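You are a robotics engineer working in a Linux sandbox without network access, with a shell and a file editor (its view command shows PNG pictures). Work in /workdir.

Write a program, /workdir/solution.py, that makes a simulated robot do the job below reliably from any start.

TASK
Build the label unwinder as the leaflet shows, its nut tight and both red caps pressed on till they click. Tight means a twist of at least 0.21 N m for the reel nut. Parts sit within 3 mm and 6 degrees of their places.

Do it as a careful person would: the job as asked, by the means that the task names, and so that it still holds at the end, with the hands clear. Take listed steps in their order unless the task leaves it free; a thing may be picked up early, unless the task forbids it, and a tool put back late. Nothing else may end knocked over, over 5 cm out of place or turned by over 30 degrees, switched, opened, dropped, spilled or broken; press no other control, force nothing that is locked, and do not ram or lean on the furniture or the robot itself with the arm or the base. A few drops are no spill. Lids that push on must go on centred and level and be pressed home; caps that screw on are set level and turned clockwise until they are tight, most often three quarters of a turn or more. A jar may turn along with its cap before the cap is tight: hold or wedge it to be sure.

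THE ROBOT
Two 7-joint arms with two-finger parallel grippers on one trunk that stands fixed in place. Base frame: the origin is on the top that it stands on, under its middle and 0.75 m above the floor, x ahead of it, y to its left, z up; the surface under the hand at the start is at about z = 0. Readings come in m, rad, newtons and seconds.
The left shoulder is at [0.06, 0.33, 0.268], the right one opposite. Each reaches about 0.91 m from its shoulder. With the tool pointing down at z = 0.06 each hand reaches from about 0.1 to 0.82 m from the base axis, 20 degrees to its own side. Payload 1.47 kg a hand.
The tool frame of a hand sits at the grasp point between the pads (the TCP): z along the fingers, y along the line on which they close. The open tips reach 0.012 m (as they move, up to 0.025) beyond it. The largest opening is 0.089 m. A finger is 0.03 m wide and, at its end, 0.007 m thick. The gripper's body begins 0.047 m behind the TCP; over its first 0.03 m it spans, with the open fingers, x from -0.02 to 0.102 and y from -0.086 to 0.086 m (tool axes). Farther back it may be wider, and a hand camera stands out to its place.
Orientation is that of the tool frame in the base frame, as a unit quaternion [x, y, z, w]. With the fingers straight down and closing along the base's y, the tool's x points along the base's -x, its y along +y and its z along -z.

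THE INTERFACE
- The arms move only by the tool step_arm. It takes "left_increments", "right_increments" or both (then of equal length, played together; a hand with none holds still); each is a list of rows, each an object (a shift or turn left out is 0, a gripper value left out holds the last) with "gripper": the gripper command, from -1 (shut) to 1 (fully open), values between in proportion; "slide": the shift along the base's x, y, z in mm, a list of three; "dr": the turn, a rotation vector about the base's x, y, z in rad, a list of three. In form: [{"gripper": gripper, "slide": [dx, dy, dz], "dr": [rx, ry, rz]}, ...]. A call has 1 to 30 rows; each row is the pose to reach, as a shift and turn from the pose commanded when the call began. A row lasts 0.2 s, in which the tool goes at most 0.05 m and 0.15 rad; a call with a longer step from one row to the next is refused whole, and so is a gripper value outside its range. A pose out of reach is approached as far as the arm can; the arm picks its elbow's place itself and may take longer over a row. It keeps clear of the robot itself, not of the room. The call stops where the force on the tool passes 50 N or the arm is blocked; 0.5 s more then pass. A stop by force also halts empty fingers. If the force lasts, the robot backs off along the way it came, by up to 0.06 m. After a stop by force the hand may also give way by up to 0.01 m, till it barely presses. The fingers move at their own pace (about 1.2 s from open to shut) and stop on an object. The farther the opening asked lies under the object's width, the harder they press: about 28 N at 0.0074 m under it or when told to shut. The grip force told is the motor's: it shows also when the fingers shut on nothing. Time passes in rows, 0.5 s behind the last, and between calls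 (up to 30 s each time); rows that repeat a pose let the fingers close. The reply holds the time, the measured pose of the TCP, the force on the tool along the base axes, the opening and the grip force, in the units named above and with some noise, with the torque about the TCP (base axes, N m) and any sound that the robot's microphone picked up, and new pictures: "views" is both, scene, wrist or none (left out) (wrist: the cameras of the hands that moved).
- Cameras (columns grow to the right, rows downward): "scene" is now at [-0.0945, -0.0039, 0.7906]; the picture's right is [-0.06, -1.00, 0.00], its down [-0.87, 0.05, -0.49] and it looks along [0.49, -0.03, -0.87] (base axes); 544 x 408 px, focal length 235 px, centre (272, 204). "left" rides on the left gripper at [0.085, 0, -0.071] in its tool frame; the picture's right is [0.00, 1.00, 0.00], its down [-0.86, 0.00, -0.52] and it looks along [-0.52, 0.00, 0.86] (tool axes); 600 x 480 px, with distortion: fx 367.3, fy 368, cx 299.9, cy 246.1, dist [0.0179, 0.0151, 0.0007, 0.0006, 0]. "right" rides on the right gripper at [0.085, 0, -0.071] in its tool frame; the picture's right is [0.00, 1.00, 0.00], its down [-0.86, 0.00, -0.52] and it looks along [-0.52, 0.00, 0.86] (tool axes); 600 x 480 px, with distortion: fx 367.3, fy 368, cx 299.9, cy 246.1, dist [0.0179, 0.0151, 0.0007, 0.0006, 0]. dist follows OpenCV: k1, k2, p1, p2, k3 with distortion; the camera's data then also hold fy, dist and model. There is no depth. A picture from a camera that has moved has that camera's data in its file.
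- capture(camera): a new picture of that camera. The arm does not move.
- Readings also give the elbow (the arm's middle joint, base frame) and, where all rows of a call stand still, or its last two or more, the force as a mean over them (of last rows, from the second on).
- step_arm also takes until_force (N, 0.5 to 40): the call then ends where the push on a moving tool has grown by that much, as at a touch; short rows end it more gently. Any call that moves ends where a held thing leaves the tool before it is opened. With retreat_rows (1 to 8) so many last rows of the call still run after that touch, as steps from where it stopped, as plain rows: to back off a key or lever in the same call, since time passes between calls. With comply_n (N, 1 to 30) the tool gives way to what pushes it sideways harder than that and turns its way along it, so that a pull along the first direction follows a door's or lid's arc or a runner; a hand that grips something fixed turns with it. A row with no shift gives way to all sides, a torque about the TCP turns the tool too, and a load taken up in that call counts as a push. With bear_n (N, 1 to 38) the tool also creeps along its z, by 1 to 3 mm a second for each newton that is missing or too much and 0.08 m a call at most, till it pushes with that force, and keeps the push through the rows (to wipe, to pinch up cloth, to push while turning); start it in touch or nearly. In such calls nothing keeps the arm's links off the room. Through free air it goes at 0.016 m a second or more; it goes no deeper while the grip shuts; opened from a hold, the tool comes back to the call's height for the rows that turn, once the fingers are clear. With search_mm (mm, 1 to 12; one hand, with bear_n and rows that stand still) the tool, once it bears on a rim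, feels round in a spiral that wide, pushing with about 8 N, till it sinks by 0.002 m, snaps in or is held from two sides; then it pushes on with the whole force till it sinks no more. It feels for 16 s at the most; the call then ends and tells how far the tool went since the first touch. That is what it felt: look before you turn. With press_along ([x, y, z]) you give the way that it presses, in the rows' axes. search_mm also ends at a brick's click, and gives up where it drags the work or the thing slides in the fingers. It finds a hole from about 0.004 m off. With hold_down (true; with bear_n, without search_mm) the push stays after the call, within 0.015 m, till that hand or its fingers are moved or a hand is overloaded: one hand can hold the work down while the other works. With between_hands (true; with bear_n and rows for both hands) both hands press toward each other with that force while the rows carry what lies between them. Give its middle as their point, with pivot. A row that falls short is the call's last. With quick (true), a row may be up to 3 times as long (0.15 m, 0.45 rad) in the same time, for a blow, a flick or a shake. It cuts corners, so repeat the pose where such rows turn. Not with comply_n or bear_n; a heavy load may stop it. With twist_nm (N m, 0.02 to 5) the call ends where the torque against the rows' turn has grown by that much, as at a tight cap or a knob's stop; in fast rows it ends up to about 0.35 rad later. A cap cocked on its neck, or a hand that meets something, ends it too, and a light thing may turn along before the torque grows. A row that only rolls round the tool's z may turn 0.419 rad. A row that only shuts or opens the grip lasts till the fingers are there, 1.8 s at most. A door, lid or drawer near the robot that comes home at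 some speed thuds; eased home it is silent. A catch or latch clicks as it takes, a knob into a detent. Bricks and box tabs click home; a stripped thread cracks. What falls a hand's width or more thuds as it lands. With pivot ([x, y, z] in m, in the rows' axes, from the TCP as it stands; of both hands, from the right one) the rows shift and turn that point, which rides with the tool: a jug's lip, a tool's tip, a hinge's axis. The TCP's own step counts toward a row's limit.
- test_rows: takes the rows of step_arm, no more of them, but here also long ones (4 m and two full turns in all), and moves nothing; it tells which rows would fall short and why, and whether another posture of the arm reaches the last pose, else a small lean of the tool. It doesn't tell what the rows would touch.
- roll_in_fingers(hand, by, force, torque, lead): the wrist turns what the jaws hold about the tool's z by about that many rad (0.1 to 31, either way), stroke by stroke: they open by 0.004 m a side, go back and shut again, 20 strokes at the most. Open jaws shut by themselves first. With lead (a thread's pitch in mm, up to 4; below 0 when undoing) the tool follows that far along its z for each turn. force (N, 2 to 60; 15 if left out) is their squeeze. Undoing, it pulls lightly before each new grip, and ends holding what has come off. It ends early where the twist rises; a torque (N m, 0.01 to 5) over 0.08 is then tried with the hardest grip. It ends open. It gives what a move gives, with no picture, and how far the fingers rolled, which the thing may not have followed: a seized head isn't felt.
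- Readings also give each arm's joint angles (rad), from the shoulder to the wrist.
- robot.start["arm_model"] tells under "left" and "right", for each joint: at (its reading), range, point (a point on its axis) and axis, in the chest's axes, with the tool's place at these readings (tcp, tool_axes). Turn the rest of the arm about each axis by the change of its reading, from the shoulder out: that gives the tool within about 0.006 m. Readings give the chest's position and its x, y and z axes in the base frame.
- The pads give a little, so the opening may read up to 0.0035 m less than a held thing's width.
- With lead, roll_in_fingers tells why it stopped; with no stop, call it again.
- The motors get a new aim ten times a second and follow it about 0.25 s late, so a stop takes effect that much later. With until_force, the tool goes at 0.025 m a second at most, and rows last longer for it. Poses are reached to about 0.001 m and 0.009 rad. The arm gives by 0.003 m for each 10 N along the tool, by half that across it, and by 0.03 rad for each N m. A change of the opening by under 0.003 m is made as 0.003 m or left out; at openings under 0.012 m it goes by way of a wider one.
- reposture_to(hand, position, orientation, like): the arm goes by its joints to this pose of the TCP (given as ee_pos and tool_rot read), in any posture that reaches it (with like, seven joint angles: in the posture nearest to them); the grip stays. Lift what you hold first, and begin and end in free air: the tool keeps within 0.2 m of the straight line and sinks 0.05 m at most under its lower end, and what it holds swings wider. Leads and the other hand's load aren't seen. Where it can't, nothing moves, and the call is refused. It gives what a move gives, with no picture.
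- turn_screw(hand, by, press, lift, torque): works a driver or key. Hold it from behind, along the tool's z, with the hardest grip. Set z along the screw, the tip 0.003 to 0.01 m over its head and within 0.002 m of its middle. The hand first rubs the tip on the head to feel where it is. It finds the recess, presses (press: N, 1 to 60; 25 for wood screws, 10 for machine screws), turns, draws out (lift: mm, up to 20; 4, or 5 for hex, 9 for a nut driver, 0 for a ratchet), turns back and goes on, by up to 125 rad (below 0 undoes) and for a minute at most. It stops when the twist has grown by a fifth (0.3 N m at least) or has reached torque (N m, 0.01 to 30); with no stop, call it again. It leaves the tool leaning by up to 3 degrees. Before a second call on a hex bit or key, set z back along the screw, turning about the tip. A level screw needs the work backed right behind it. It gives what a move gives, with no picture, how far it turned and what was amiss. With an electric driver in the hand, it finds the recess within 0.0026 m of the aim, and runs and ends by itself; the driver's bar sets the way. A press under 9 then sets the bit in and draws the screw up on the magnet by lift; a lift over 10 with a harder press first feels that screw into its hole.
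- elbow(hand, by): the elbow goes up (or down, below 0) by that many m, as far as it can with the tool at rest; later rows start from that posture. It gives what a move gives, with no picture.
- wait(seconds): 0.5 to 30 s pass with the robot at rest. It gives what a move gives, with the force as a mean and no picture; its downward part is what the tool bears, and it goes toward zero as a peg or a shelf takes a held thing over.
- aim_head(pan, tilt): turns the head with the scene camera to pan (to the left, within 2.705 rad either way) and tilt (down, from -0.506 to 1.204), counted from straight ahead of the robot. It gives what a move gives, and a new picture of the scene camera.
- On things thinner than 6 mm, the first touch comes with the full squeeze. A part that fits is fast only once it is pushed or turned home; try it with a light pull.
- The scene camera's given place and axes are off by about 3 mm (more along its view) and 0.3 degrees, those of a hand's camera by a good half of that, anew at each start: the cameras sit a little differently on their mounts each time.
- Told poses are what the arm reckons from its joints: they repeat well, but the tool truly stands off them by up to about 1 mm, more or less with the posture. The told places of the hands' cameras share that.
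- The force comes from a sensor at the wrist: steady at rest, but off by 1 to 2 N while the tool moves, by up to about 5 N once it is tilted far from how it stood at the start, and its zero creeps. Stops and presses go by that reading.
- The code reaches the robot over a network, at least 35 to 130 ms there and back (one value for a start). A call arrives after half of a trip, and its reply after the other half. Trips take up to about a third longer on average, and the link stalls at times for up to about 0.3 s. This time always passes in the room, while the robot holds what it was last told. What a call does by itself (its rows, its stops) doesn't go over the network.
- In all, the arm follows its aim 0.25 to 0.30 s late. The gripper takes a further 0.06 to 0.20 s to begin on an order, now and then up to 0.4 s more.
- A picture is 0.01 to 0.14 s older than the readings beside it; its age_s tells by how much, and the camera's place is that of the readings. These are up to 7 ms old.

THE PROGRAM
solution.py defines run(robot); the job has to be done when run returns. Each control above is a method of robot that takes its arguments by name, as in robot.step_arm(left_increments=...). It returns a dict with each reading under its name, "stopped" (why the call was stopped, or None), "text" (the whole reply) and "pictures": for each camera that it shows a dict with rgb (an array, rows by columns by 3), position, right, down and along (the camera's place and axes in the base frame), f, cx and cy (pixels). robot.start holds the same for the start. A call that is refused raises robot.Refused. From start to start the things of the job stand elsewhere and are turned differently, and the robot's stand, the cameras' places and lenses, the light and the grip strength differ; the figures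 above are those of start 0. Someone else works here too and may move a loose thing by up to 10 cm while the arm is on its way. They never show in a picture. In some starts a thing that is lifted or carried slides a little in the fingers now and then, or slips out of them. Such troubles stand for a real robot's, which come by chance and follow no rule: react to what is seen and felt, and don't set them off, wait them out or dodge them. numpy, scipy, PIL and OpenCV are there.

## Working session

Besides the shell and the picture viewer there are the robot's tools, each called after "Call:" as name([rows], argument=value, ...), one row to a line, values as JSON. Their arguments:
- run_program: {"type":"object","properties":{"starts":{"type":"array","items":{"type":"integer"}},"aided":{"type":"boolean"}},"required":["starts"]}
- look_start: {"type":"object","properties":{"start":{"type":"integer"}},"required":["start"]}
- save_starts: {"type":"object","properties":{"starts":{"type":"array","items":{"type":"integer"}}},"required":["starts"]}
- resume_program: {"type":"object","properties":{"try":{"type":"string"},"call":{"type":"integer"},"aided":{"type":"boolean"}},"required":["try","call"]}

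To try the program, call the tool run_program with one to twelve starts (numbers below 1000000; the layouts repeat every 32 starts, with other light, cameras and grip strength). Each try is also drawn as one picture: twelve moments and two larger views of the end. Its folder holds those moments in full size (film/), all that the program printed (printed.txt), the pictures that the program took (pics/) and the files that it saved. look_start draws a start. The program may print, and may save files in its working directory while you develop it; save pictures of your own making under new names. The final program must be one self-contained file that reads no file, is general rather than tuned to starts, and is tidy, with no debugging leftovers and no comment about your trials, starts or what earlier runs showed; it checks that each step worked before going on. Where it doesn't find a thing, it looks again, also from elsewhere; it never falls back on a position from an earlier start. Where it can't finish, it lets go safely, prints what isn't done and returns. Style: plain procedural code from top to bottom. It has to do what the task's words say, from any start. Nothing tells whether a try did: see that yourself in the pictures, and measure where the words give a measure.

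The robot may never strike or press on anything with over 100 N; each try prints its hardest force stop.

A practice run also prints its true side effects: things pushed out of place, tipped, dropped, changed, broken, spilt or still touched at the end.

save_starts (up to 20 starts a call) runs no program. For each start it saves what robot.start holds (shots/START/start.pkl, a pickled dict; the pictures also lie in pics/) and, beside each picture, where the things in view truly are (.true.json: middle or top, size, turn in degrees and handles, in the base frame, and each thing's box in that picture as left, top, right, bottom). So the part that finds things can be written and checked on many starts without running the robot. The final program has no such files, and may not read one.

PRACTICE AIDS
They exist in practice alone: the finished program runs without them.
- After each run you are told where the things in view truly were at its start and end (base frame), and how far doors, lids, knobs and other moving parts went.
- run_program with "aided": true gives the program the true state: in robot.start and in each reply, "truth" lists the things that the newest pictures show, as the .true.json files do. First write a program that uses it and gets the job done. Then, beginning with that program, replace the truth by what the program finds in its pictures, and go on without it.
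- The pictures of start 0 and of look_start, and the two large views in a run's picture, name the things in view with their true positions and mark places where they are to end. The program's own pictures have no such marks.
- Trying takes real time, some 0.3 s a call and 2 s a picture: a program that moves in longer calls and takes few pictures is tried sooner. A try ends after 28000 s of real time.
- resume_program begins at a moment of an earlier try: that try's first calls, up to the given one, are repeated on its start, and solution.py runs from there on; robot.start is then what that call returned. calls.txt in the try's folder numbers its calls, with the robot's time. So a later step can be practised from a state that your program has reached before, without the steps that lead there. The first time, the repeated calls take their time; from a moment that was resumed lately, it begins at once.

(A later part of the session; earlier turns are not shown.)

```bash
cd /workdir && cat src/i_work.py
```

```text
# ---------------------------------------------------------------- taking and setting down

def holding(hand):
    load, opening = state["load"][hand], opening_of(hand)
    return load is not None and max(0.0012, load["width"] - 0.0045) < opening < load["width"] + 0.0025


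def check_hold(hand):
    if not holding(hand):
        raise Trouble(f"the {state['load'][hand]['kind']} has left the fingers")


def in_world(hand):
    """The held part in the base frame."""
    load, (tcp, frame) = state["load"][hand], pose_of(hand)
    return thing(load["kind"], tcp + frame @ load["place"], frame @ load["frame"], sure=False)


def measure_load(hand, picture):
    """Sees how the part really sits between the fingers; a plate that shows only its edge is left to the touch."""
    check_hold(hand)
    load, (tcp, frame) = state["load"][hand], picture["tool"]
    if load["kind"] == "plate" and not load["across"]:
        return
    half, tip = load["width"] / 2, tip_reach(opening_of(hand))
    fingers = [box([-0.015, low, tip - 0.06], [0.015, low + 0.01, tip]) for low in (half, -half - 0.01)]
    own = dict(picture, position=(picture["position"] - tcp) @ frame, axes=frame.T @ picture["axes"],
               clear=without_border(picture["rgb"]))
    leeway = [0.004, 0.001, 0.001, 0.005, 0.1 if load["across"] else 0.04, 0.005]
    seen = settle(load, [own], leeway, [0.004, 0.0005, 0.003, 0, 0.1, 0], fingers)
    if seen["support"] < 0.55:
        leeway = [0.01, 0.001, 0.01, 0.005, 0.2, 0.005]
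        slid = settle(load, [own], leeway, [0.01, 0.0005, 0.01, 0, 0.3, 0], fingers, count=60)
        note("slid", slid, load)
        seen = slid if slid["support"] > seen["support"] + 0.1 else seen
    note("load", seen, load)
    load.update(seen)


def let_go(hand):
    """Opens the fingers a little; the part is noted where it was left."""
    check_hold(hand)
    item = in_world(hand)
    set_opening(hand, state["load"][hand]["width"] + RELEASE)
    state["load"][hand] = None
    state["things"].append(item)
    return item


def last_look(hand, item):
    """Where a part stands, as seen from right above it just before it is taken."""
    picture = snap(hand)
    solids = covers([item], item["place"], 0.2) + within(floors([item]), item["place"], 0.1)
    seen = settle(item, [picture], [0.005, 0.005, 0.0003, 0.01, 0.01, 0.05], [0.004, 0.004, 0, 0, 0, 0.05], solids)
    note("hover", seen, item)
    if seen["support"] < (0.4 if item["kind"] == "plate" else 0.5) or length(seen["place"] - item["place"]) > 0.006:
        item["sure"] = False
        raise Trouble(f"the {item['kind']} is not where it was")
    if right_way_round(seen, [picture], solids, 4) is not seen:
        item["sure"] = False
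        raise Trouble(f"the {item['kind']} is the other way round")
    return seen["place"]


def pick_up(item, grip):
    """Takes a part as planned and lifts it clear."""
    hand, frame = use(grip["hand"]), grip["frame"]
    travel(hand, grip["joints"])
    set_opening(hand, grip["opening"])
    place = grip["place"] + (last_look(hand, item) - item["place"]) * [1, 1, 0] - grip["load"]["dig"] * UP
    for back in (0.02, 0):
        reply = glide(hand, place - back * frame[:, 2], frame, until_force=3, rest=1)
        if reply["stopped"]:
            break
    if length(pose_of(hand)[0] - place) < 0.0025:
        play(hand, [dict(gripper=-1)])
        tcp, facing = pose_of(hand)
        state["load"][hand] = dict(grip["load"], place=grip["load"]["place"] + (place - tcp) @ facing * [1, 0, 1],
                                   tries=2 if grip["direct"] else 0)
    note("grip", hand, pose_of(hand)[0] - place, opening_of(hand), reply["stopped"])
    if not holding(hand):
        state["load"][hand], item["sure"] = None, False
        state["failed grips"].append((grip["place"], frame))
        set_opening(hand, grip["opening"])
        glide(hand, place - HOVER * frame[:, 2], frame)
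        raise Trouble(f"the fingers did not get round the {item['kind']}")
    state["things"] = others([item])
    base = known("base")[0]
    post = point_of(base, entry_of((item["place"] - base["place"]) @ base["frame"])) - item["place"]
    rise = post[2] + depth_below(item["kind"], item["frame"]) + 0.01 if length(post[:2]) < 0.005 else 0
    shift(hand, max(rise, 0.025) * UP, step=0.008)
    check_hold(hand)
    shift(hand, (HOVER - 0.025) * UP, rest=1)
    measure_load(hand, snap(hand))


def set_down(hand, seat):
    """Leaves the held part on a free spot, on its foot if that can be done."""
    options = resting_places(hand, state["load"][hand], seat)
    rest = next((option for option in options[:20] if route(hand, option["joints"])), None)
    if rest is None:
        raise Trouble(f"there is no place to set the {state['load'][hand]['kind']} down")
    note("set down", rest["place"], np.degrees(rest["lean"]), rest["drop"], rest["cost"])
    travel(hand, rest["joints"])
    glide(hand, rest["place"] + 0.012 * UP, rest["frame"], until_force=3)
    glide(hand, rest["place"] - 0.001 * UP, rest["frame"], until_force=2, step=0.002)
    let_go(hand)
    shift(hand, -HOVER * rest["frame"][:, 2], step=0.012)


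def loose(kind):
    return [item for item in known(kind) if "seat" not in item]


def take(kind, seat):
    """Gets a part of this kind into a hand or, if one of them is missing, looks for that first."""
    if not any(fittings(hand, load, seat) for load in holds(kind, True) for hand in HANDS):
        find_base(use(state["active"]))
        raise Trouble(f"no hand reaches the place of the {kind}")
    for item in loose(kind):
        if not item["sure"] and not inspect(item):
            state["last seen"][kind] = item["place"]
    if len(known(kind)) < [name for name, _ in STEPS].count(kind):
        return search(kind, state["last seen"][kind])
    plans = [(item, grip) for item in loose(kind) for grip in [plan_grip(item, seat)] if grip]
    if not plans:
        for item in loose(kind):
            item["sure"] = False
        raise Trouble(f"there is no way to take the {kind}")
    item, grip = min(plans, key=lambda plan: plan[1]["cost"])
    note("plan", item, grip["hand"], grip["direct"], np.degrees(grip["load"]["slant"]), grip["load"]["place"], grip["opening"], grip["cost"])
    pick_up(item, grip)


# ---------------------------------------------------------------- fitting

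def line_up(hand, seat):
    """Finds, by one picture of both, the pose in which the held part just meets its spindle, pin or slot."""
    load = state["load"][hand]
    plan = next((plan for plan in fittings(hand, load, seat) if route(hand, plan["joints"])), None)
    if plan is None:
        load["tries"] = 0
        raise Trouble(f"the {hand} hand cannot bring the {load['kind']} to its place")
    travel(hand, plan["joints"])
    picture = snap(hand)
    measure_load(hand, picture)
    base = sight_base(picture)
    note("base", base, known("base")[0])
    if base["support"] < 0.45:
        find_base(hand)
        raise Trouble("the base is not where it was")
    frame = upright(load, plan["yaw"] + wrap(bearing(base["frame"][:, 0]) - bearing(known("base")[0]["frame"][:, 0])))
    move_base(base["place"], base["frame"])
    return point_of(base, entry_of(seat)) + depth_below(load["kind"], np.eye(3)) * UP - frame @ load["place"], frame


def lower(hand, aim, frame):
    """Lowers the tool slowly to the aim or till it meets something. Gives the height that is left."""
    left = pose_of(hand)[0][2] - aim[2]
    for short in np.append(np.arange(left - 0.027, 0.002, -0.027), 0):
        if left > 0 and glide(hand, aim + short * UP, frame, until_force=3.5, step=0.001)["stopped"]:
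            break
    check_hold(hand)
    return pose_of(hand)[0][2] - aim[2]


def slide_on(hand, seat):
    """Lowers the held part onto its spindle or pin or into the slot, feeling for the way wherever it catches.

    The plate may have slid down in the fingers unseen; once it is well inside the slot, it drops home."""
    entry, frame = line_up(hand, seat)
    load = state["load"][hand]
    end = entry[2] - entry_of(seat)[2] - depth_below(load["kind"], np.eye(3)) + release_height(load, seat) - 0.001
    near_enough = 0.012 if load["kind"] == "plate" else 0.0035
    glide(hand, entry + 0.015 * UP, frame, until_force=6)
    glide(hand, entry + 0.003 * UP, frame, until_force=6, step=0.003)
    aim, before, searches = np.append(entry[:2], end), np.inf, 0
    while True:
        left = lower(hand, aim, frame)
        note("left", left, (pose_of(hand)[0] - entry) @ frame, state["reading"][hand + "_force"])
        if left < near_enough:
            return
        if searches == 3:
            shift(hand, (entry[2] + 0.015 - pose_of(hand)[0][2]) * UP, step=0.004)
            raise Trouble(f"the {load['kind']} did not go on")
        if left < before - 0.001:
            play(hand, [{}] * 4, bear_n=5, comply_n=1, press_along=[0, 0, -1])
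        else:
            at_entry = pose_of(hand)[0][2] > entry[2] - 0.005
            play(hand, [{}] * 3, bear_n=6, search_mm=4 if at_entry else 2, press_along=[0, 0, -1])
            note("search", (pose_of(hand)[0] - entry) @ frame, str(state["reading"]["stopped"])[28:])
            searches += 1
        aim, before = np.append(pose_of(hand)[0][:2], end), left


def tighten(hand, nut):
    """Screws the nut down until the twist is well above what tight asks for. Tells whether it got so far."""
    frame = hand_frame(bearing(pose_of(hand)[1][:, 0]))
    place = nut["place"] - frame @ holds("nut", True)[0]["place"]
    set_opening(hand, GRIPS["nut"][0] + RELEASE)
    glide(hand, place * [1, 1, 0] + pose_of(hand)[0] * UP, frame, until_force=3, step=0.01)
    glide(hand, place, frame, until_force=3, step=0.004)
    for turns in (3, 3, 2, 1):
        reply = command("roll_in_fingers", hand=hand, by=2 * np.pi * turns, force=20, torque=0.32, lead=1.25)
        note("roll", pose_of(hand)[0] - place, reply["fingers rolled"], reply["stopped"], reply.get("heard"))
        if reply["stopped"]:
            break
    return "torque asked" in str(reply["stopped"])


def press_cap(hand, cap):
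    """Presses the cap home with the shut fingertips, harder and harder. Tells whether it has clicked."""
    frame = hand_frame(bearing(pose_of(hand)[1][:, 0]))
    place = cap["place"] + (0.012 + tip_reach(0)) * UP
    shift(hand, (place[2] + 0.001 - pose_of(hand)[0][2]) * UP, step=0.01, until_force=6)
    play(hand, [dict(gripper=-1)])
    glide(hand, place, frame)
    shift(hand, -0.01 * UP, until_force=3, step=0.001)
    for force in (15, 26, 38, 38):
        if not state["clicked"]:
            play(hand, [{}] * 8, bear_n=force)
            note("press", force, pose_of(hand)[0], state["reading"].get(hand + "_mean force"))
    shift(hand, 0.015 * UP, step=0.005)
    return state["clicked"]


def sight_on_post(item, seat, pictures):
    """Notes where on its post the pictures show a part; gives its height over the seat, or None if it isn't there."""
    base = known("base")[0]
    item.update(place=point_of(base, seat), frame=base["frame"], sure=False)
    sightings = [sight_base(picture) for picture in pictures]
    base = max(sightings, key=lambda sighting: sighting["support"])
    if base["support"] < 0.45:
        return None
    move_base(base["place"], base["frame"])
    solids = covers([item], item["place"], 0.2)
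    room = entry_of(seat)[2] + depth_below(item["kind"], np.eye(3)) - seat[2]
    tries = [settle(dict(item, place=point_of(base, seat + height * UP), frame=base["frame"]), pictures,
                    [0.001, 0.001, 0.004, 0.03, 0.03, 0.03], [0.001, 0.001, 0.004, 0, 0, 0], solids, count=6)
             for height in np.arange(0, room, 0.006)]
    seen = max(tries, key=lambda sighting: sighting["support"])
    miss = (seen["place"] - base["place"]) @ base["frame"] - seat
    note("confirm", seen["support"], base["support"], miss, np.degrees(bearing(base["frame"][:, 0])))
    if seen["support"] < 0.45 or length(miss[:2]) > 0.003:
        return None
    item.update(place=point_of(known("base")[0], seat + miss * UP), frame=known("base")[0]["frame"], sure=True)
    return miss[2]


def seated(hand, item, seat):
    """Draws the hand back and sees whether the part is down on its seat, from more sides if there is doubt."""
    shift(hand, (0.165 - pose_of(hand)[0][2]) * UP, step=0.02, rest=1)
    over = joints_of(hand)
    height = sight_on_post(item, seat, [snap(hand)])
    if height is None or abs(height) > 0.0018:
        pictures = views(hand, point_of(known("base")[0], seat), CLOSE_VIEW, 2, [item], telling_side(item))
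        height = sight_on_post(item, seat, pictures)
        travel(hand, over)
    if height is None:
        raise Trouble(f"the {item['kind']} is not on its post")
    return height < (0.005 if item["kind"] == "plate" else 0.0025)


def fit_part(hand, seat):
    """Puts the held part in its place and makes it fast."""
    kind, state["clicked"] = state["load"][hand]["kind"], False
    slide_on(hand, seat + dict(nut=0.007, cap=0.002).get(kind, 0) * UP)
    item = let_go(hand)
    fasten = dict(nut=tighten, cap=press_cap).get(kind)
    for _ in range(3 if fasten else 1):
        fast = fasten is None or fasten(hand, item)
        if seated(hand, item, seat) and fast:
            item["seat"] = seat
            return
    if fasten:
        raise Failure(f"the {kind} is on its post but does not get fast")
    raise Trouble(f"the {kind} is stuck above its seat")


# ---------------------------------------------------------------- the job

STEPS = ([(kind, np.append(SPINDLE[:2], height)) for kind, height in
          (("bush", 0.022), ("disc", 0.0385), ("roll", 0.052), ("disc", 0.0835), ("nut", 0.102))]
         + [(kind, np.append(pin[:2], height)) for kind, height in (("roller", 0.0435), ("cap", 0.080)) for pin in PINS]
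         + [("plate", np.append(SLOT[:2], 0.046))])


def carrier():
    """The hand that holds a part, if any. A part that has slipped out of a hand is noted as astray."""
    for hand in HANDS:
        if holding(hand):
            return hand
        if state["load"][hand]:
            state["last seen"][state["load"][hand]["kind"]] = in_world(hand)["place"]
            state["load"][hand] = None
    return None


def do_step(kind, seat):
    """Takes a part and fits it. One that is held badly is set down first and gripped anew."""
    mishaps = 0
    for _ in range(30):
        hand = carrier()
        try:
            if hand is None:
                take(kind, seat)
            elif state["load"][hand]["tries"] > 0:
                state["load"][hand]["tries"] -= 1
                return fit_part(hand, seat)
            else:
                set_down(hand, seat)
        except Trouble as trouble:
            print(f"Trying again: {trouble}.")
            mishaps += 1
            if mishaps == 9:
                break
    raise Failure(f"the {kind} could not be fitted")


def clear_hands(seat):
    """Sets down what a hand still holds and folds the arms away."""
    try:
        if carrier():
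            set_down(carrier(), seat)
        for hand in HANDS:
            park(hand)
    except Trouble as trouble:
        print(f"The hands stay where they are: {trouble}.")


def run(robot):
    state.update({"robot": robot, "reading": robot.start, "arm_model": robot.start["arm_model"],
                  "chest": np.array(robot.start["chest position"]), "things": [], "load": dict.fromkeys(HANDS),
                  "mount": {}, "table colour": {}, "active": "right", "failed grips": [], "last seen": {},
                  "shunned": {hand: [] for hand in HANDS}, "room to the right": 0.46, "clicked": False})
    waiting = list(STEPS)
    try:
        survey()
        while waiting:
            do_step(*waiting[0])
            waiting.pop(0)
        print("The unwinder is built.")
    except (Trouble, Failure) as cause:
        print(f"Stopped: {cause}. Not fitted: {', '.join(kind for kind, _ in waiting)}.")
    clear_hands((waiting or STEPS)[0][1])
```

```bash
cd /workdir && cat src/a_basic.py src/b_shapes.py src/c_kin.py
```

```text
"""Builds the label unwinder: bush, disc, roll, disc, nut, two rollers, two caps and the peel plate."""
import functools
import itertools

import cv2
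import numpy as np
from scipy.spatial.transform import Rotation

HANDS = ("left", "right")
UP = np.array([0.0, 0.0, 1.0])

# What is known at the moment: the robot, its last readings and the things found so far.
state = {}


class Trouble(Exception):
    """Something did not work, and may be tried again."""


class Failure(Exception):
    """The job cannot be finished."""


# ---------------------------------------------------------------- geometry

def length(v):
    return np.sqrt(np.einsum("...i,...i", v, v))


def unit(v):
    return np.asarray(v, float) / np.maximum(length(v), 1e-12)[..., None]


def turn(vector):
    return Rotation.from_rotvec(vector).as_matrix()


def turn_between(start, end):
    return Rotation.from_matrix(end @ np.swapaxes(start, -1, -2)).as_rotvec()


def wrap(angle):
    return (angle + np.pi) % (2 * np.pi) - np.pi


def heading(angle):
    return np.stack([np.cos(angle), np.sin(angle), np.zeros_like(angle)], -1)


def bearing(v):
    return np.arctan2(v[..., 1], v[..., 0])


def apply(matrices, vectors):
    return np.einsum("...ij,...j->...i", matrices, vectors)


def hand_frame(yaw, lean=0.0):
    """The tool pointing down with its camera towards yaw; a positive lean raises the camera's side."""
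    side = heading(yaw)
    x = np.cos(lean) * side + np.sin(lean) * UP
    z = np.sin(lean) * side - np.cos(lean) * UP
    return np.column_stack([x, np.cross(z, x), z])


def frame_along(axis):
    """A frame whose z is the axis and whose y is level (or a frame for each row of axes)."""
    z = unit(axis)
    y = heading(bearing(z) + np.pi / 2)
    return np.stack([np.cross(y, z), y, z], -1)


def box(low, high):
    low, high = np.array(low, float), np.array(high, float)
    return dict(centre=(low + high) / 2, frame=np.eye(3), half=(high - low) / 2, round=False)


def drum(radius, low, high, x=0.0, y=0.0):
    return dict(box([x - radius, y - radius, low], [x + radius, y + radius, high]), round=True)


def rod(start, end, radius):
    start, end = np.array(start, float), np.array(end, float)
    half = np.array([radius, radius, length(end - start) / 2])
    return dict(centre=(start + end) / 2, frame=frame_along(end - start), half=half, round=True)


def placed(solids, place, frame):
    return [dict(s, centre=place + frame @ s["centre"], frame=frame @ s["frame"]) for s in solids]


def in_axes_of(solid, vectors):
    """The x, y and z of the vectors along a solid's axes, as three arrays."""
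    return (solid["frame"].T @ vectors.reshape(-1, 3).T).reshape((3,) + vectors.shape[:-1])


def distance_to(points, solids):
    """The distance of each point from the nearest solid, negative inside."""
    nearest = np.full(points.shape[:-1], 1.0)
    for solid in solids:
        x, y, z = (np.abs(a - b) for a, b in zip(in_axes_of(solid, points), solid["centre"] @ solid["frame"]))
        extents = (z, np.sqrt(x * x + y * y)) if solid["round"] else (z, y, x)
        beyond = np.array([extent - half for extent, half in zip(extents, solid["half"][::-1])])
        nearest = np.minimum(nearest, np.sqrt(np.sum(np.maximum(beyond, 0) ** 2, 0)) + np.minimum(beyond.max(0), 0))
    return nearest


def hidden(eye, points, solids, shrink=0.0003):
    """Whether a solid stands between the eye and each point."""
    blocked = np.zeros(np.broadcast_shapes(np.shape(eye), points.shape)[:-1], bool)
    for solid in solids:
        half = solid["half"] - shrink
        start = (eye - solid["centre"]) @ solid["frame"]
        ray = (points - eye) @ solid["frame"] + 1e-12
        first, second = (-half - start) / ray, (half - start) / ray
        enter, leave = np.minimum(first, second).max(-1), np.maximum(first, second).min(-1)
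        if solid["round"]:
            a = np.sum(ray[..., :2] ** 2, -1)
            b = np.sum(ray[..., :2] * start[..., :2], -1)
            root = np.sqrt(np.maximum(b * b - a * (np.sum(start[..., :2] ** 2, -1) - half[0] ** 2), 0))
            enter, leave = np.maximum(enter, (-b - root) / a), np.minimum(leave, (-b + root) / a)
        blocked |= (enter < leave) & (enter < 1) & (leave > 0)
    return blocked


# ---------------------------------------------------------------- the things of the job (m, in their own axes)

BOARD_TOP = 0.008
BASE_TOP = 0.016
SPINDLE = np.array([-0.050, 0.0, 0.108])
PINS = np.array([[0.060, -0.022, 0.082], [0.035, 0.032, 0.082]])
SLOT = np.array([0.100, 0.029, 0.034])
PLATE_IN_RACK = np.array([0.060, 0.040, 0.038])
LEAFLET_SLOPE = np.arctan2(0.265, 0.185)

BOARDS = ("reel board", "guide board")

SHAPES = {
    "bush": [drum(0.016, -0.006, 0.006)],
    "disc": [drum(0.048, -0.0105, -0.0075), drum(0.012, -0.0075, 0.0105)],
    "roll": [drum(0.028, -0.021, 0.021)],
    "nut": [drum(0.0095, -0.008, -0.003), drum(0.0138, -0.003, 0.008)],
    "roller": [drum(0.010, -0.0275, 0.0275)],
    "cap": [drum(0.008, -0.008, 0.006)],
    "plate": [box([-0.0017, -0.0217, -0.030], [0.0017, 0.0217, 0.0297])],
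    "base": [box([-0.115, -0.065, 0.0075], [0.115, 0.065, 0.0145]),
             drum(0.0039, BASE_TOP, 0.1073, *SPINDLE[:2]), drum(0.0031, 0.1073, SPINDLE[2], *SPINDLE[:2]),
             drum(0.0029, BASE_TOP, 0.081, *PINS[0, :2]), drum(0.0029, BASE_TOP, 0.081, *PINS[1, :2]),
             box(SLOT - [0.0077, 0.0268, SLOT[2] - BASE_TOP], SLOT + [0.0077, 0.0268, 0])],
    "reel board": [box([-0.120, -0.095, 0], [0.120, 0.095, BOARD_TOP])],
    "guide board": [box([-0.090, -0.075, 0], [0.090, 0.075, BOARD_TOP]),
                    drum(0.0024, BOARD_TOP, 0.024, -0.055, 0.040), drum(0.0024, BOARD_TOP, 0.024, 0.0, 0.040),
                    box([0.0514, 0.0123, BOARD_TOP], [0.0568, 0.0677, 0.0218]),
                    box([0.0632, 0.0123, BOARD_TOP], [0.0686, 0.0677, 0.0218])],
    "leaflet": placed([box([-0.21, 0, -0.16], [0.21, 0.32, 0])], 0.0055 * UP, turn([LEAFLET_SLOPE, 0, 0])),
}

# Edges that lie within a face: bores, the roll's core and the slots.
OPENINGS = {
    "bush": [drum(0.0044, z, z) for z in (-0.006, 0.006)],
    "disc": [drum(0.0044, z, z) for z in (-0.0105, 0.0105)],
    "roll": [drum(0.0126, z, z) for z in (-0.021, 0.021)],
    "nut": [drum(0.0041, z, z) for z in (-0.008, 0.008)],
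    "roller": [drum(0.0034, z, z) for z in (-0.0275, 0.0275)],
    "cap": [drum(0.003, -0.008, -0.008)],
    "base": [box(SLOT - [0.00265, 0.0226, 0], SLOT + [0.00265, 0.0226, 0])],
}

TABLE = box([-2, -2, -1], [2, 2, 0])
SLAB = box([-0.115, -0.065, 0], [0.115, 0.065, BASE_TOP])
SHOULDERS = {"left": np.array([0.06, 0.33, 0.268]), "right": np.array([0.06, -0.33, 0.268])}
HEAD = box([-0.17, -0.07, 0.70], [-0.05, 0.07, 0.85])
TRUNK = [drum(0.053, 0, 0.08), box([-0.11, -0.026, 0.075], [0.072, 0.026, 0.11]),
         rod([0, 0, 0.11], [-0.107, 0, 0.70], 0.022),
         drum(0.065, 0, 0.30, *SHOULDERS["left"][:2]), drum(0.065, 0, 0.30, *SHOULDERS["right"][:2])]
# The robot lets no hand come as close as this to the feet of its arms.
KEEP_OUT = [drum(0.084, 0, 0.15, *shoulder[:2]) for shoulder in SHOULDERS.values()]


def thing(kind, place, frame, **more):
    return dict(kind=kind, place=np.array(place, float), frame=frame, **more)


def body(item):
    return placed(SHAPES[item["kind"]], item["place"], item["frame"])


def point_of(item, local):
    return item["place"] + item["frame"] @ local


def known(kind):
    return [item for item in state["things"] if item["kind"] == kind]


def fitted():
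    return [item for item in state["things"] if "seat" in item]


def others(skip):
    return [item for item in state["things"] if not any(item is other for other in skip)]


def bodies(skip=()):
    return [solid for item in others(skip) for solid in body(item)]


def within(solids, middle, radius):
    return [solid for solid in solids if distance_to(middle, [solid]) < radius]


def covers(skip, middle, radius):
    """The solids round a place that may stand in front of something: all but the flat boards."""
    standing = [solid for item in others(skip) for solid in body(item)[item["kind"] in BOARDS:]]
    return within(standing + TRUNK, middle, radius)


def floors(skip=()):
    """The flat things that parts rest on: the table, the boards, the base's slab and level discs."""
    flat = [item for item in others(skip) if item["kind"] in BOARDS + ("disc",) and item["frame"][2, 2] > 0.999]
    slabs = [placed([SLAB], base["place"], base["frame"])[0] for base in known("base")]
    return [TABLE] + slabs + [body(item)[0] for item in flat]


def top_of(solid):
    return solid["centre"][2] + solid["half"][2]


def ground(points, skip=()):
    """The height of the uppermost flat thing at each point's place."""
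    return np.max([top_of(solid) * (distance_to(points * [1, 1, 0] + solid["centre"] * UP, [solid]) < 0)
                   for solid in floors(skip)], 0)


def walls():
    """The room closes in behind the leaflet and to the right of the work, though not where a part has stood."""
    for leaflet in known("leaflet"):
        def local(point):
            return (point - leaflet["place"]) @ leaflet["frame"]
        back = max(0.17, local(SHOULDERS["left"])[1] + 0.125)
        beyond_parts = [local(item["place"])[0] + 0.085 for item in state["things"] if item.get("sure")]
        state["room to the right"] = max([state["room to the right"]] + beyond_parts)
        right = max(state["room to the right"], local(SHOULDERS["right"])[0] + 0.24)
        return placed([box([-2, back, 0], [2, 2, 2]), box([right, -2, 0], [2, 2, 2])],
                      leaflet["place"], leaflet["frame"])
    return []


# ---------------------------------------------------------------- the arms as a model

PARKED = np.array([0.6, -0.18, 0.0, 0.7, 0.0, np.pi - 0.52])


def chain(hand, joints):
    """For rows of joint angles: the TCP, the tool's axes, and each joint's point and axis."""
    model = state["arm_model"][hand]
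    joints = np.atleast_2d(joints)
    rot = np.tile(np.eye(3), (len(joints), 1, 1))
    origin = np.tile(state["chest"], (len(joints), 1))
    points, axes = [], []
    for point, axis, change in zip(np.array(model["point"]), unit(model["axis"]), (joints - model["at"]).T):
        points.append(rot @ point + origin)
        axes.append(rot @ axis)
        rot = rot @ turn(change[:, None] * axis)
        origin = points[-1] - rot @ point
    tool_axes = Rotation.from_matrix(np.array(model["tool_axes"]).T).as_matrix()
    return rot @ model["tcp"] + origin, rot @ tool_axes, np.stack(points, 1), np.stack(axes, 1)


def converge(hand, joints, places, frames, rounds, free=np.ones(7)):
    """Least-change joint steps towards the poses, as the arm itself takes them. Also gives the miss."""
    joints = np.array(np.atleast_2d(joints), float)
    for _ in range(rounds):
        tcp, rot, points, axes = chain(hand, joints)
        miss = np.concatenate([places - tcp, turn_between(rot, frames)], 1)
        jacobian = np.concatenate([np.cross(axes, tcp[:, None] - points), axes], 2) * free[:, None]
        normal = np.swapaxes(jacobian, 1, 2) @ jacobian + 1e-5 * np.eye(6)
        step = (jacobian @ np.linalg.solve(normal, miss[..., None]))[..., 0]
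        joints += step / np.maximum(1, np.abs(step).max(1, keepdims=True) / 0.4)
    return joints, length(miss)


def elbow_up(hand, places, frames):
    """Joint angles with the elbow on top for each pose; nan where there are none."""
    places = np.atleast_2d(places)
    frames = np.reshape(frames, (-1, 3, 3))
    _, _, points, axes = chain(hand, np.zeros(7))
    joints = np.tile([0.0, 0.0, 0.0, 2.0, 0.0, np.pi - 2.0, 0.0], (len(places), 1))
    joints[:, 0] = bearing(places - 0.25 * frames[:, :, 2] - points[0, 0]) * axes[0, 0, 2]
    _, rot, _, axes = chain(hand, joints)
    joints[:, 6] = np.sum(turn_between(rot, frames) * axes[:, 6], 1)
    joints, miss = converge(hand, joints, places, frames, 14, np.array([1, 1, 0, 1, 1, 1, 1.0]))
    joints[:, 6] = wrap(joints[:, 6])
    joints[miss > 1e-3] = np.nan
    return joints


def comfortable(joints):
    """Postures well inside the joints' ranges, where the elbow has no cause to swing out."""
    low = np.array([-2.8, -1.25, -2.8, 0.65, -2.6, 0.15, -2.85])
    high = np.array([2.8, 1.7, 2.8, 3.07, 2.6, 2.9, 2.85])
    return np.all((joints > low) & (joints < high), -1)


def tip_reach(opening):
    """How far the fingertips stand out beyond the TCP; they move on an arc."""
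    return np.sqrt(0.055 ** 2 - (opening / 2 - 0.010) ** 2) - 0.030


def hand_balls(opening):
    """The hand as balls in the tool's axes: rows of x, y, z and radius."""
    tip, half = tip_reach(opening), opening / 2
    finger = [[x, half + 0.0035, tip - z, 0.0035] for x in np.linspace(-0.0115, 0.0115, 5) for z in (0.0035, 0.0085)]
    finger += [[x, half + y, tip - 0.001, 0.001] for x in (-0.014, 0.014) for y in (0.001, 0.006)]
    finger += [[x, half + 0.007, tip - z, 0.007] for x in (-0.008, 0, 0.008) for z in (0.016, 0.024, 0.032, 0.040)]
    knuckle = np.array([0, half + 0.012, tip - 0.053, 0.015])
    link = np.array([0, 0.045 + 0.73 * half, -0.037 - 0.65 * half, 0.011])
    palm = [[x, y, -0.055, 0.008] for x in (-0.013, 0.013) for y in (0.012, 0.036)]
    plug = [[-0.047, 0.009, z, 0.0105] for z in (-0.087, -0.108)]
    side = np.array(finger + [knuckle, (knuckle + link) / 2, link] + palm + plug
                    + [[0, 0.033, -0.069, 0.022], [0, 0.016, -0.10, 0.04]])
    middle = [[0, 0, -0.069, 0.022], [0.05, 0, -0.10, 0.02], [0.087, 0, -0.078, 0.025],
              [0, 0, -0.14, 0.05], [0, 0, -0.19, 0.05], [0, 0, -0.247, 0.055]]
    return np.vstack([side, side * [1, -1, 1, 1], middle])


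@functools.cache
def skin(kind):
    """Points on the outside of a part, in its own axes."""
    points = []
    for solid in SHAPES[kind]:
        if solid["round"]:
            ring = heading(np.linspace(0, 2 * np.pi, 8 + int(solid["half"][0] / 0.002), endpoint=False))
        else:
            ring = np.array([[x, y, 0] for x in (-1, 1) for y in np.linspace(-1, 1, 5)])
        for level in np.linspace(-1, 1, 2 + int(solid["half"][2] / 0.006)):
            points.append(solid["centre"] + (ring + level * UP) * solid["half"])
    return np.vstack(points)


def load_balls(load):
    """A held part, whose place and frame are given in the tool's axes, as balls without size."""
    points = load["place"] + skin(load["kind"]) @ load["frame"].T
    return np.column_stack([points, np.zeros(len(points))])


def carried_balls(hand):
    balls = hand_balls(state["reading"][hand + "_opening"])
    load = state["load"][hand]
    return np.vstack([balls, load_balls(load)]) if load else balls


def balls_gap(places, frames, balls, solids):
    centres = places[..., None, :] + balls[:, :3] @ np.swapaxes(frames, -1, -2)
    return (distance_to(centres, solids) - balls[:, 3]).min(-1)


def other_arm(hand, joints):
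    """The arm on the other side as solids, when it stands at these joint angles."""
    tcp, rot, points, axes = (value[0] for value in chain(HANDS[hand == "left"], joints))
    return [rod(points[1] - 0.115 * axes[1], points[1] + 0.115 * axes[1], 0.065), rod(points[1], points[3], 0.09),
            rod(points[3], points[5], 0.09), rod(tcp - 0.28 * rot[:, 2], tcp, 0.09)]


def obstacles(hand, skip=()):
    """All that this hand must keep off: the table, the things, the walls, the trunk and the parked other arm."""
    return [TABLE] + bodies(skip) + walls() + TRUNK + KEEP_OUT + [HEAD] + other_arm(hand, np.append(PARKED, 0))


def arm_gap(hand, joints, balls, solids):
    """The least distance of arm, hand and load from the solids, for each row of joint angles."""
    tcp, rot, points, _ = chain(hand, joints)
    elbow, wrist = points[:, 3], points[:, 5]
    links = np.stack([elbow + share * (wrist - elbow) for share in (0, 0.25, 0.5, 0.75, 1)], 1)
    gap = (distance_to(links, solids) - [0.10, 0.10, 0.085, 0.07, 0.065]).min(-1)
    return np.minimum(gap, balls_gap(tcp, rot, balls, solids))


def postures(hand, places, frames, balls, solids):
    """The elbow-up posture for each pose and its gap from the solids; the gap is -1 where there is none."""
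    joints = elbow_up(hand, places, frames)
    gaps = np.full(len(joints), -1.0)
    fine = comfortable(joints)
    if fine.any():
        gaps[fine] = arm_gap(hand, joints[fine], balls, solids)
    return joints, gaps
```

```bash
cd /workdir && cat src/d_move.py src/g_look.py
```

```text
# ---------------------------------------------------------------- moving

FULL_OPENING = 0.0887
# The arms travel over this layer, in which something may stand that they do not know of.
CLUTTER = box([-2, -2, -1], [2, 2, 0.05])


def command(name, **arguments):
    try:
        reply = getattr(state["robot"], name)(**arguments)
    except state["robot"].Refused as refusal:
        raise Trouble(f"{name} was refused ({refusal})") from refusal
    if "left_ee_pos" in reply:
        state["reading"] = reply
    state["clicked"] |= any(sound in str(reply.get("heard")) for sound in ("snap", "click"))
    return reply


def joints_of(hand):
    return np.array(state["reading"][hand + "_joint angles"])


def pose_of(hand):
    reading = state["reading"]
    return np.array(reading[hand + "_ee_pos"]), Rotation.from_quat(reading[hand + "_tool_rot"]).as_matrix()


def opening_of(hand):
    return state["reading"][hand + "_opening"]


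def play(hand, rows, **options):
    return command("step_arm", **{hand + "_increments": rows}, **options)


def shift(hand, offset, spin=(0, 0, 0), step=0.03, rest=0, **options):
    """Moves the tool by an offset and a turn, in rows of at most `step`, with some rows at rest behind them."""
    count = int(np.clip(np.ceil(max(length(offset) / step, length(spin) / 0.12)), 1, 30 - rest))
    shares = np.minimum(np.arange(1, count + rest + 1) / count, 1)
    rows = [dict(slide=(1000 * share * np.array(offset)).tolist(), dr=(share * np.array(spin)).tolist())
            for share in shares]
    return play(hand, rows, **options)


def glide(hand, place, frame, **options):
    """Moves the tool straight to a pose."""
    now, facing = pose_of(hand)
    return shift(hand, place - now, turn_between(facing, frame), **options)


def set_opening(hand, opening):
    return play(hand, [dict(gripper=float(np.clip(2 * opening / FULL_OPENING - 1, -1, 1)))])


def raised(hand, joints, height):
    tcp, rot, _, _ = chain(hand, joints)
    return converge(hand, joints, tcp + max(0, height - tcp[0, 2]) * UP, rot, 8)[0][0]


def keeps_off(hand, path, solids, margin=0.02):
    """Whether a path of postures stays clear of the solids or, near its ends, at least draws away from them."""
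    tcp, gaps = chain(hand, path)[0], arm_gap(hand, path, carried_balls(hand), solids)
    leeway = np.minimum(gaps[0] + 10 * margin * length(tcp - tcp[0]), gaps[-1] + 10 * margin * length(tcp - tcp[-1]))
    return np.all(gaps > np.minimum(leeway - 0.003, margin))


def detours(start, goal):
    """Pairs of postures, alike but for the first joint, that may lie on the way between two; shortest way first."""
    pans = [(pan, pan) for pan in (start[0], goal[0], 0.2, 0.6, 0.9)] + [(start[0], goal[0])]
    pans += [(0.7, goal[0]), (start[0], 0.7)]
    pairs = np.array([[[pan, lift, 0, bend, 0, np.pi - lift - bend, (start[6] + goal[6]) / 2] for pan in pair]
                      for pair in pans for lift in (-0.2, -0.45, -0.7) for bend in (2.8, 2.45, 2.1, 1.4, 0.7)])
    pairs = pairs[comfortable(pairs).all(1)]
    return sorted(pairs, key=lambda pair: length(np.diff([start, *pair, goal], axis=0)).sum())


def route(hand, goal):
    """Postures to pass through on the way to the goal, so that nothing is touched; None if there is no way."""
    start = joints_of(hand)
    solids = obstacles(hand) + other_arm(hand, joints_of(HANDS[hand == "left"]))
    top = chain(hand, np.array([start, goal]))[0][:, 2].max()

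    def first_clear(ways, margin):
        for stops in ways:
            legs = zip(stops, stops[1:])
            path = np.vstack([np.linspace(a, b, 4 + int(np.abs(b - a).max() / 0.04)) for a, b in legs])
            if all(map(comfortable, stops[1:-1])) and keeps_off(hand, path, [CLUTTER], margin):
                if keeps_off(hand, path, solids, margin):
                    return stops[1:]
        return None

    lifts = [(raised(hand, start, height), raised(hand, goal, height))
             for height in (top + 0.001, top + 0.05, 0.2, 0.27, 0.35)]
    plain = [[]] + [stops for up, down in lifts for stops in ([up], [down], [up, down])]
    for margin in (0.02, 0.008):
        way = first_clear([[start, *stops, goal] for stops in plain], margin)
        if way:
            return way
        for near, far in detours(start, goal):
            if arm_gap(hand, np.linspace(near, far, 30), carried_balls(hand), solids + [CLUTTER]).min() > margin:
                out = first_clear([[start, near]] + [[start, up, near] for up, _ in lifts[2:4]], margin)
                back = out and first_clear([[far, goal]] + [[far, down, goal] for _, down in lifts[2:4]], margin)
                if back:
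                    return out + [far] + back
    return None


def swing(hand, goal):
    """Goes by the joints straight to a posture, in two halves if the tool's path bulges."""
    start = joints_of(hand)
    tcp, rot, _, _ = chain(hand, np.linspace(start, goal, 9))
    if np.abs(goal - start).max() < 0.01:
        return
    if length(tcp - np.linspace(tcp[0], tcp[-1], 9)).max() > 0.15 or tcp[:, 2].min() < tcp[[0, -1], 2].min() - 0.035:
        swing(hand, (start + goal) / 2)
    reply = command("reposture_to", hand=hand, position=tcp[-1].tolist(),
                    orientation=Rotation.from_matrix(rot[-1]).as_quat().tolist(), like=goal.tolist())
    if reply["stopped"] or length(pose_of(hand)[0] - tcp[-1]) > 0.01:
        raise Trouble(f"the {hand} arm did not get through: {reply['stopped']}")


def travel(hand, goal):
    """Takes the arm to a posture. One that it cannot get to is shunned from then on."""
    state["shunned"][hand].append(goal)
    way = route(hand, goal)
    if way is None:
        raise Trouble(f"no clear way for the {hand} arm")
    for stop in way:
        swing(hand, stop)
    state["shunned"][hand].pop()


def effort(hand, joints):
    """What it costs to go to each of these postures."""
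    shunned = sum(np.abs(joints - goal)[:, :6].max(1) < 0.2 for goal in state["shunned"][hand])
    return 0.06 * np.abs(joints - joints_of(hand)).max(1) + 2 * shunned


def park(hand):
    """Folds the arm upright, out of the other arm's way and out of the head's view."""
    if np.abs(joints_of(hand)[:6] - PARKED).max() > 0.15:
        travel(hand, np.append(PARKED, np.clip(joints_of(hand)[6], -2.7, 2.7)))


# ---------------------------------------------------------------- looking

CAMERA = np.array([0.085, 0.0, -0.071])
WIDE_VIEW = (0.33, 0.33)
BASE_VIEW = (0.26, 0.4)
CLOSE_VIEW = (0.18, 0.5)
BOARD_PARTS = {"reel board": ("disc", "disc", "roll", "bush"),
               "guide board": ("plate", "cap", "cap", "roller", "roller", "nut")}


def snap(camera):
    return develop(camera, command("capture", camera=camera)["pictures"][camera])


def viewpoints(hand, target, distance, slant, skip=()):
    """Postures from which the hand's camera sees the target, `slant` off the tool's z; each with its cost."""
    options = [(yaw, lean, stretch) for yaw in np.arange(24) * np.pi / 12
               for lean in (0, 0.25, -0.25) for stretch in (1, 1.25, 1.6)]
    frames = np.array([hand_frame(yaw, lean) for yaw, lean, _ in options])
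    _, leans, stretches = np.transpose(options)
    sights = frames @ [-np.sin(slant), 0, np.cos(slant)]
    eyes = target - distance * stretches[:, None] * sights
    joints, gaps = postures(hand, eyes - frames @ CAMERA, frames, carried_balls(hand), obstacles(hand))
    costs = 2 * np.abs(leans) + 2.5 * (stretches - 1) + 2 * effort(hand, joints)
    around = target + np.vstack([np.zeros(3), 0.008 * heading(np.arange(4) * np.pi / 2)])
    costs += 3 * hidden(eyes[:, None], around, covers(skip, target, 0.3)).mean(1)
    return joints, sights, np.where(gaps > 0.015, costs, np.inf)


def views(hand, target, view, count, skip=(), axis=UP):
    """Takes pictures of the target from sides that lie well apart and look somewhat along the axis."""
    pictures = []
    while len(pictures) < count:
        joints, sights, costs = viewpoints(hand, target, *view, skip)
        costs = costs + 2 * ramp(np.abs(sights @ axis), 0.55, 0.1)
        for picture in pictures:
            apart = length(sights - unit(target - picture["position"]))
            costs = costs + 4 * np.maximum(0, 1 - apart / (1.5 * np.sin(view[1])))
        choice = [joints[i] for i in np.argsort(costs)[:20] if np.isfinite(costs[i])]
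        goal = next((posture for posture in choice if route(hand, posture)), None)
        if goal is None:
            raise Trouble(f"the {hand} hand finds no place to look from")
        travel(hand, goal)
        pictures.append(snap(hand))
    return pictures


def look(target, view, skip=(), axis=UP):
    """Two pictures of the target, by the hand that has the better choice of views."""
    choice = {hand: np.exp(-2 * viewpoints(hand, target, *view, skip)[2]).sum() * (2 if hand == state["active"] else 1)
              for hand in HANDS}
    return views(use(max(choice, key=choice.get)), target, view, 2, skip, axis)


def use(hand):
    """Gives the table to this hand; the first time, its camera is measured against the base."""
    park(HANDS[hand == "left"])
    state["active"] = hand
    if hand not in state["mount"]:
        find_base(hand)
    return hand


def move_base(place, frame):
    """Notes where the base stands, and with it all that is fitted to it."""
    frame = turn(bearing(frame[:, 0]) * UP)
    base = known("base")[0]
    base.update(place=place * [1, 1, 0], frame=frame)
    for item in fitted():
        item.update(place=point_of(base, item["seat"]), frame=frame)


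def find_base(hand):
    """Measures the base from three sides, and the hand's camera against it; looks round if it has moved."""
    base = known("base")[0]
    for radius in (0.14 if state["mount"] else 0.04, 0.14, 0.2):
        pictures = views(hand, base["place"] + 0.04 * UP, BASE_VIEW, 3, [base] + fitted())
        if not state["mount"] or min(sight_base(picture)["support"] for picture in pictures) < 0.6:
            solids = covers([base] + fitted(), base["place"], 0.35)
            rough = rough_fixture("base", pictures, base["place"], radius, solids)
            best = max((exact_fixture(rough, [picture], solids) for picture in pictures), key=lambda t: t["support"])
            if best["support"] > 0.35:
                move_base(best["place"], best["frame"])
        sightings = [sight_base(picture) for picture in pictures]
        note("find base", *sightings)
        if min(item["support"] for item in sightings) > 0.55:
            move_base(calibrate(hand, pictures, sightings), sightings[0]["frame"])
            state["pictures"] += pictures
            return
    raise Trouble("the base is not to be found")


def sight_base(picture):
    """The base as this one picture shows it, close to where it is known to stand.

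    The fitted parts help to find it; as they have some play, its own edges have the last word."""
    base, kind = known("base")[0], f"base with {len(fitted())} parts"
    parts = [solid for item in fitted() for solid in placed(SHAPES[item["kind"]], item["seat"], np.eye(3))]
    SHAPES[kind], OPENINGS[kind] = SHAPES["base"] + parts, OPENINGS["base"]
    solids = covers([base] + fitted(), base["place"], 0.35)
    whole = settle(dict(base, kind=kind), [picture], [0.01, 0.01, 0.003, 0.006, 0.006, 0.05],
                   [0.008, 0.008, 0.003, 0, 0, 0.02], solids, count=30)
    alone = settle(dict(whole, kind="base"), [picture], [0.001, 0.001, 0.001, 0.003, 0.003, 0.01],
                   [0.0005, 0.0005, 0.0005, 0, 0, 0], solids + placed(parts, whole["place"], whole["frame"]), count=4)
    return dict(alone, support=whole["support"])


def telling_side(item):
    """The line along which a part is best looked at: into a cap's bore, or onto the plate's face."""
    return dict(cap=item["frame"][:, 2], plate=item["frame"][:, 0]).get(item["kind"], UP)


def inspect(item):
    """Looks at a loose part closely from two sides and notes its pose. Forgets it if it isn't there."""
    pictures = look(item["place"], CLOSE_VIEW, [item], telling_side(item))
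    seen = find_part(item["kind"], pictures, item["place"], 0.03, [item])
    note("inspect", seen)
    item.update(seen, sure=seen["support"] > 0.55)
    if not item["sure"]:
        state["things"] = others([item])
    return item["sure"]


def spot_part(kind, pictures, middle, radius):
    """Notes one more part of this kind from wide pictures, with a close look where they leave doubt."""
    item = find_part(kind, pictures, middle, radius)
    note("spot", item)
    if item["support"] < 0.42:
        return False
    state["things"].append(item)
    item["sure"] = item["support"] > 0.68 and item["frame"][2, 2] > 0.9999 and kind != "plate"
    return item["support"] > 0.68 or inspect(item)


def survey_board(board):
    """Measures a board and notes the parts on and round it that are still missing."""
    pictures = look(board["place"], WIDE_VIEW, [board])
    state["pictures"] += pictures
    solids = covers([board], board["place"], 0.35)
    seen = exact_fixture(rough_fixture(board["kind"], pictures, board["place"], 0.04, solids), pictures, solids)
    note("board", seen, board)
    board.update(place=seen["place"] * [1, 1, 0], frame=turn(bearing(seen["frame"][:, 0]) * UP))
    leaflet = known("leaflet")[0]
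    seen = rough_fixture("leaflet", state["pictures"], leaflet["place"], 0.03, TRUNK)
    leaflet.update(exact_fixture(seen, state["pictures"][1:], body(known("base")[0])))
    for kind in BOARD_PARTS[board["kind"]]:
        state["last seen"][kind] = board["place"]
    if board["kind"] == "guide board" and not known("plate"):
        state["things"].append(thing("plate", point_of(board, PLATE_IN_RACK), board["frame"], sure=True))
    for kind in BOARD_PARTS[board["kind"]]:
        if len(known(kind)) < BOARD_PARTS[board["kind"]].count(kind):
            spot_part(kind, pictures, board["place"], 0.19)


def spot_fixture(kind):
    """Notes roughly where the leaflet, the base or a board is; the head turns if it doesn't show well."""
    for pan in (None, 0.45, -0.55):
        if pan is not None:
            state["pictures"].append(develop("scene", command("aim_head", pan=pan, tilt=1.15)["pictures"]["scene"]))
        item = rough_fixture(kind, state["pictures"], np.array([0.35, -0.02, 0]), 0.42, TRUNK + bodies())
        note("fixture", item)
        if item["support"] > 0.6:
            return state["things"].append(item)
    raise Failure(f"the {kind} is not to be seen")


def survey():
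    """Finds the leaflet, the base, the boards and the parts."""
    for hand in HANDS:
        park(hand)
    state["pictures"] = [snap("scene")]
    for kind in ("leaflet", "base") + BOARDS:
        spot_fixture(kind)
    for kind in BOARDS[::-1]:
        try:
            survey_board(known(kind)[0])
        except Trouble as trouble:
            print(f"Trying again: {trouble}.")
            survey_board(known(kind)[0])


def search(kind, near):
    """Looks for a part that has gone astray: round its last place first, then further afield."""
    fixtures = [item["place"] for name in BOARDS + ("base",) for item in known(name)]
    around = [near + 0.2 * heading(angle) for angle in np.arange(6) * np.pi / 3]
    for middle in [near] + sorted(fixtures, key=lambda place: length(place - near)) + around:
        middle = middle * [1, 1, 0]
        try:
            if spot_part(kind, look(middle, WIDE_VIEW), middle, 0.19):
                return
        except Trouble as trouble:
            print(trouble)
    raise Trouble(f"no {kind} is to be found")
```

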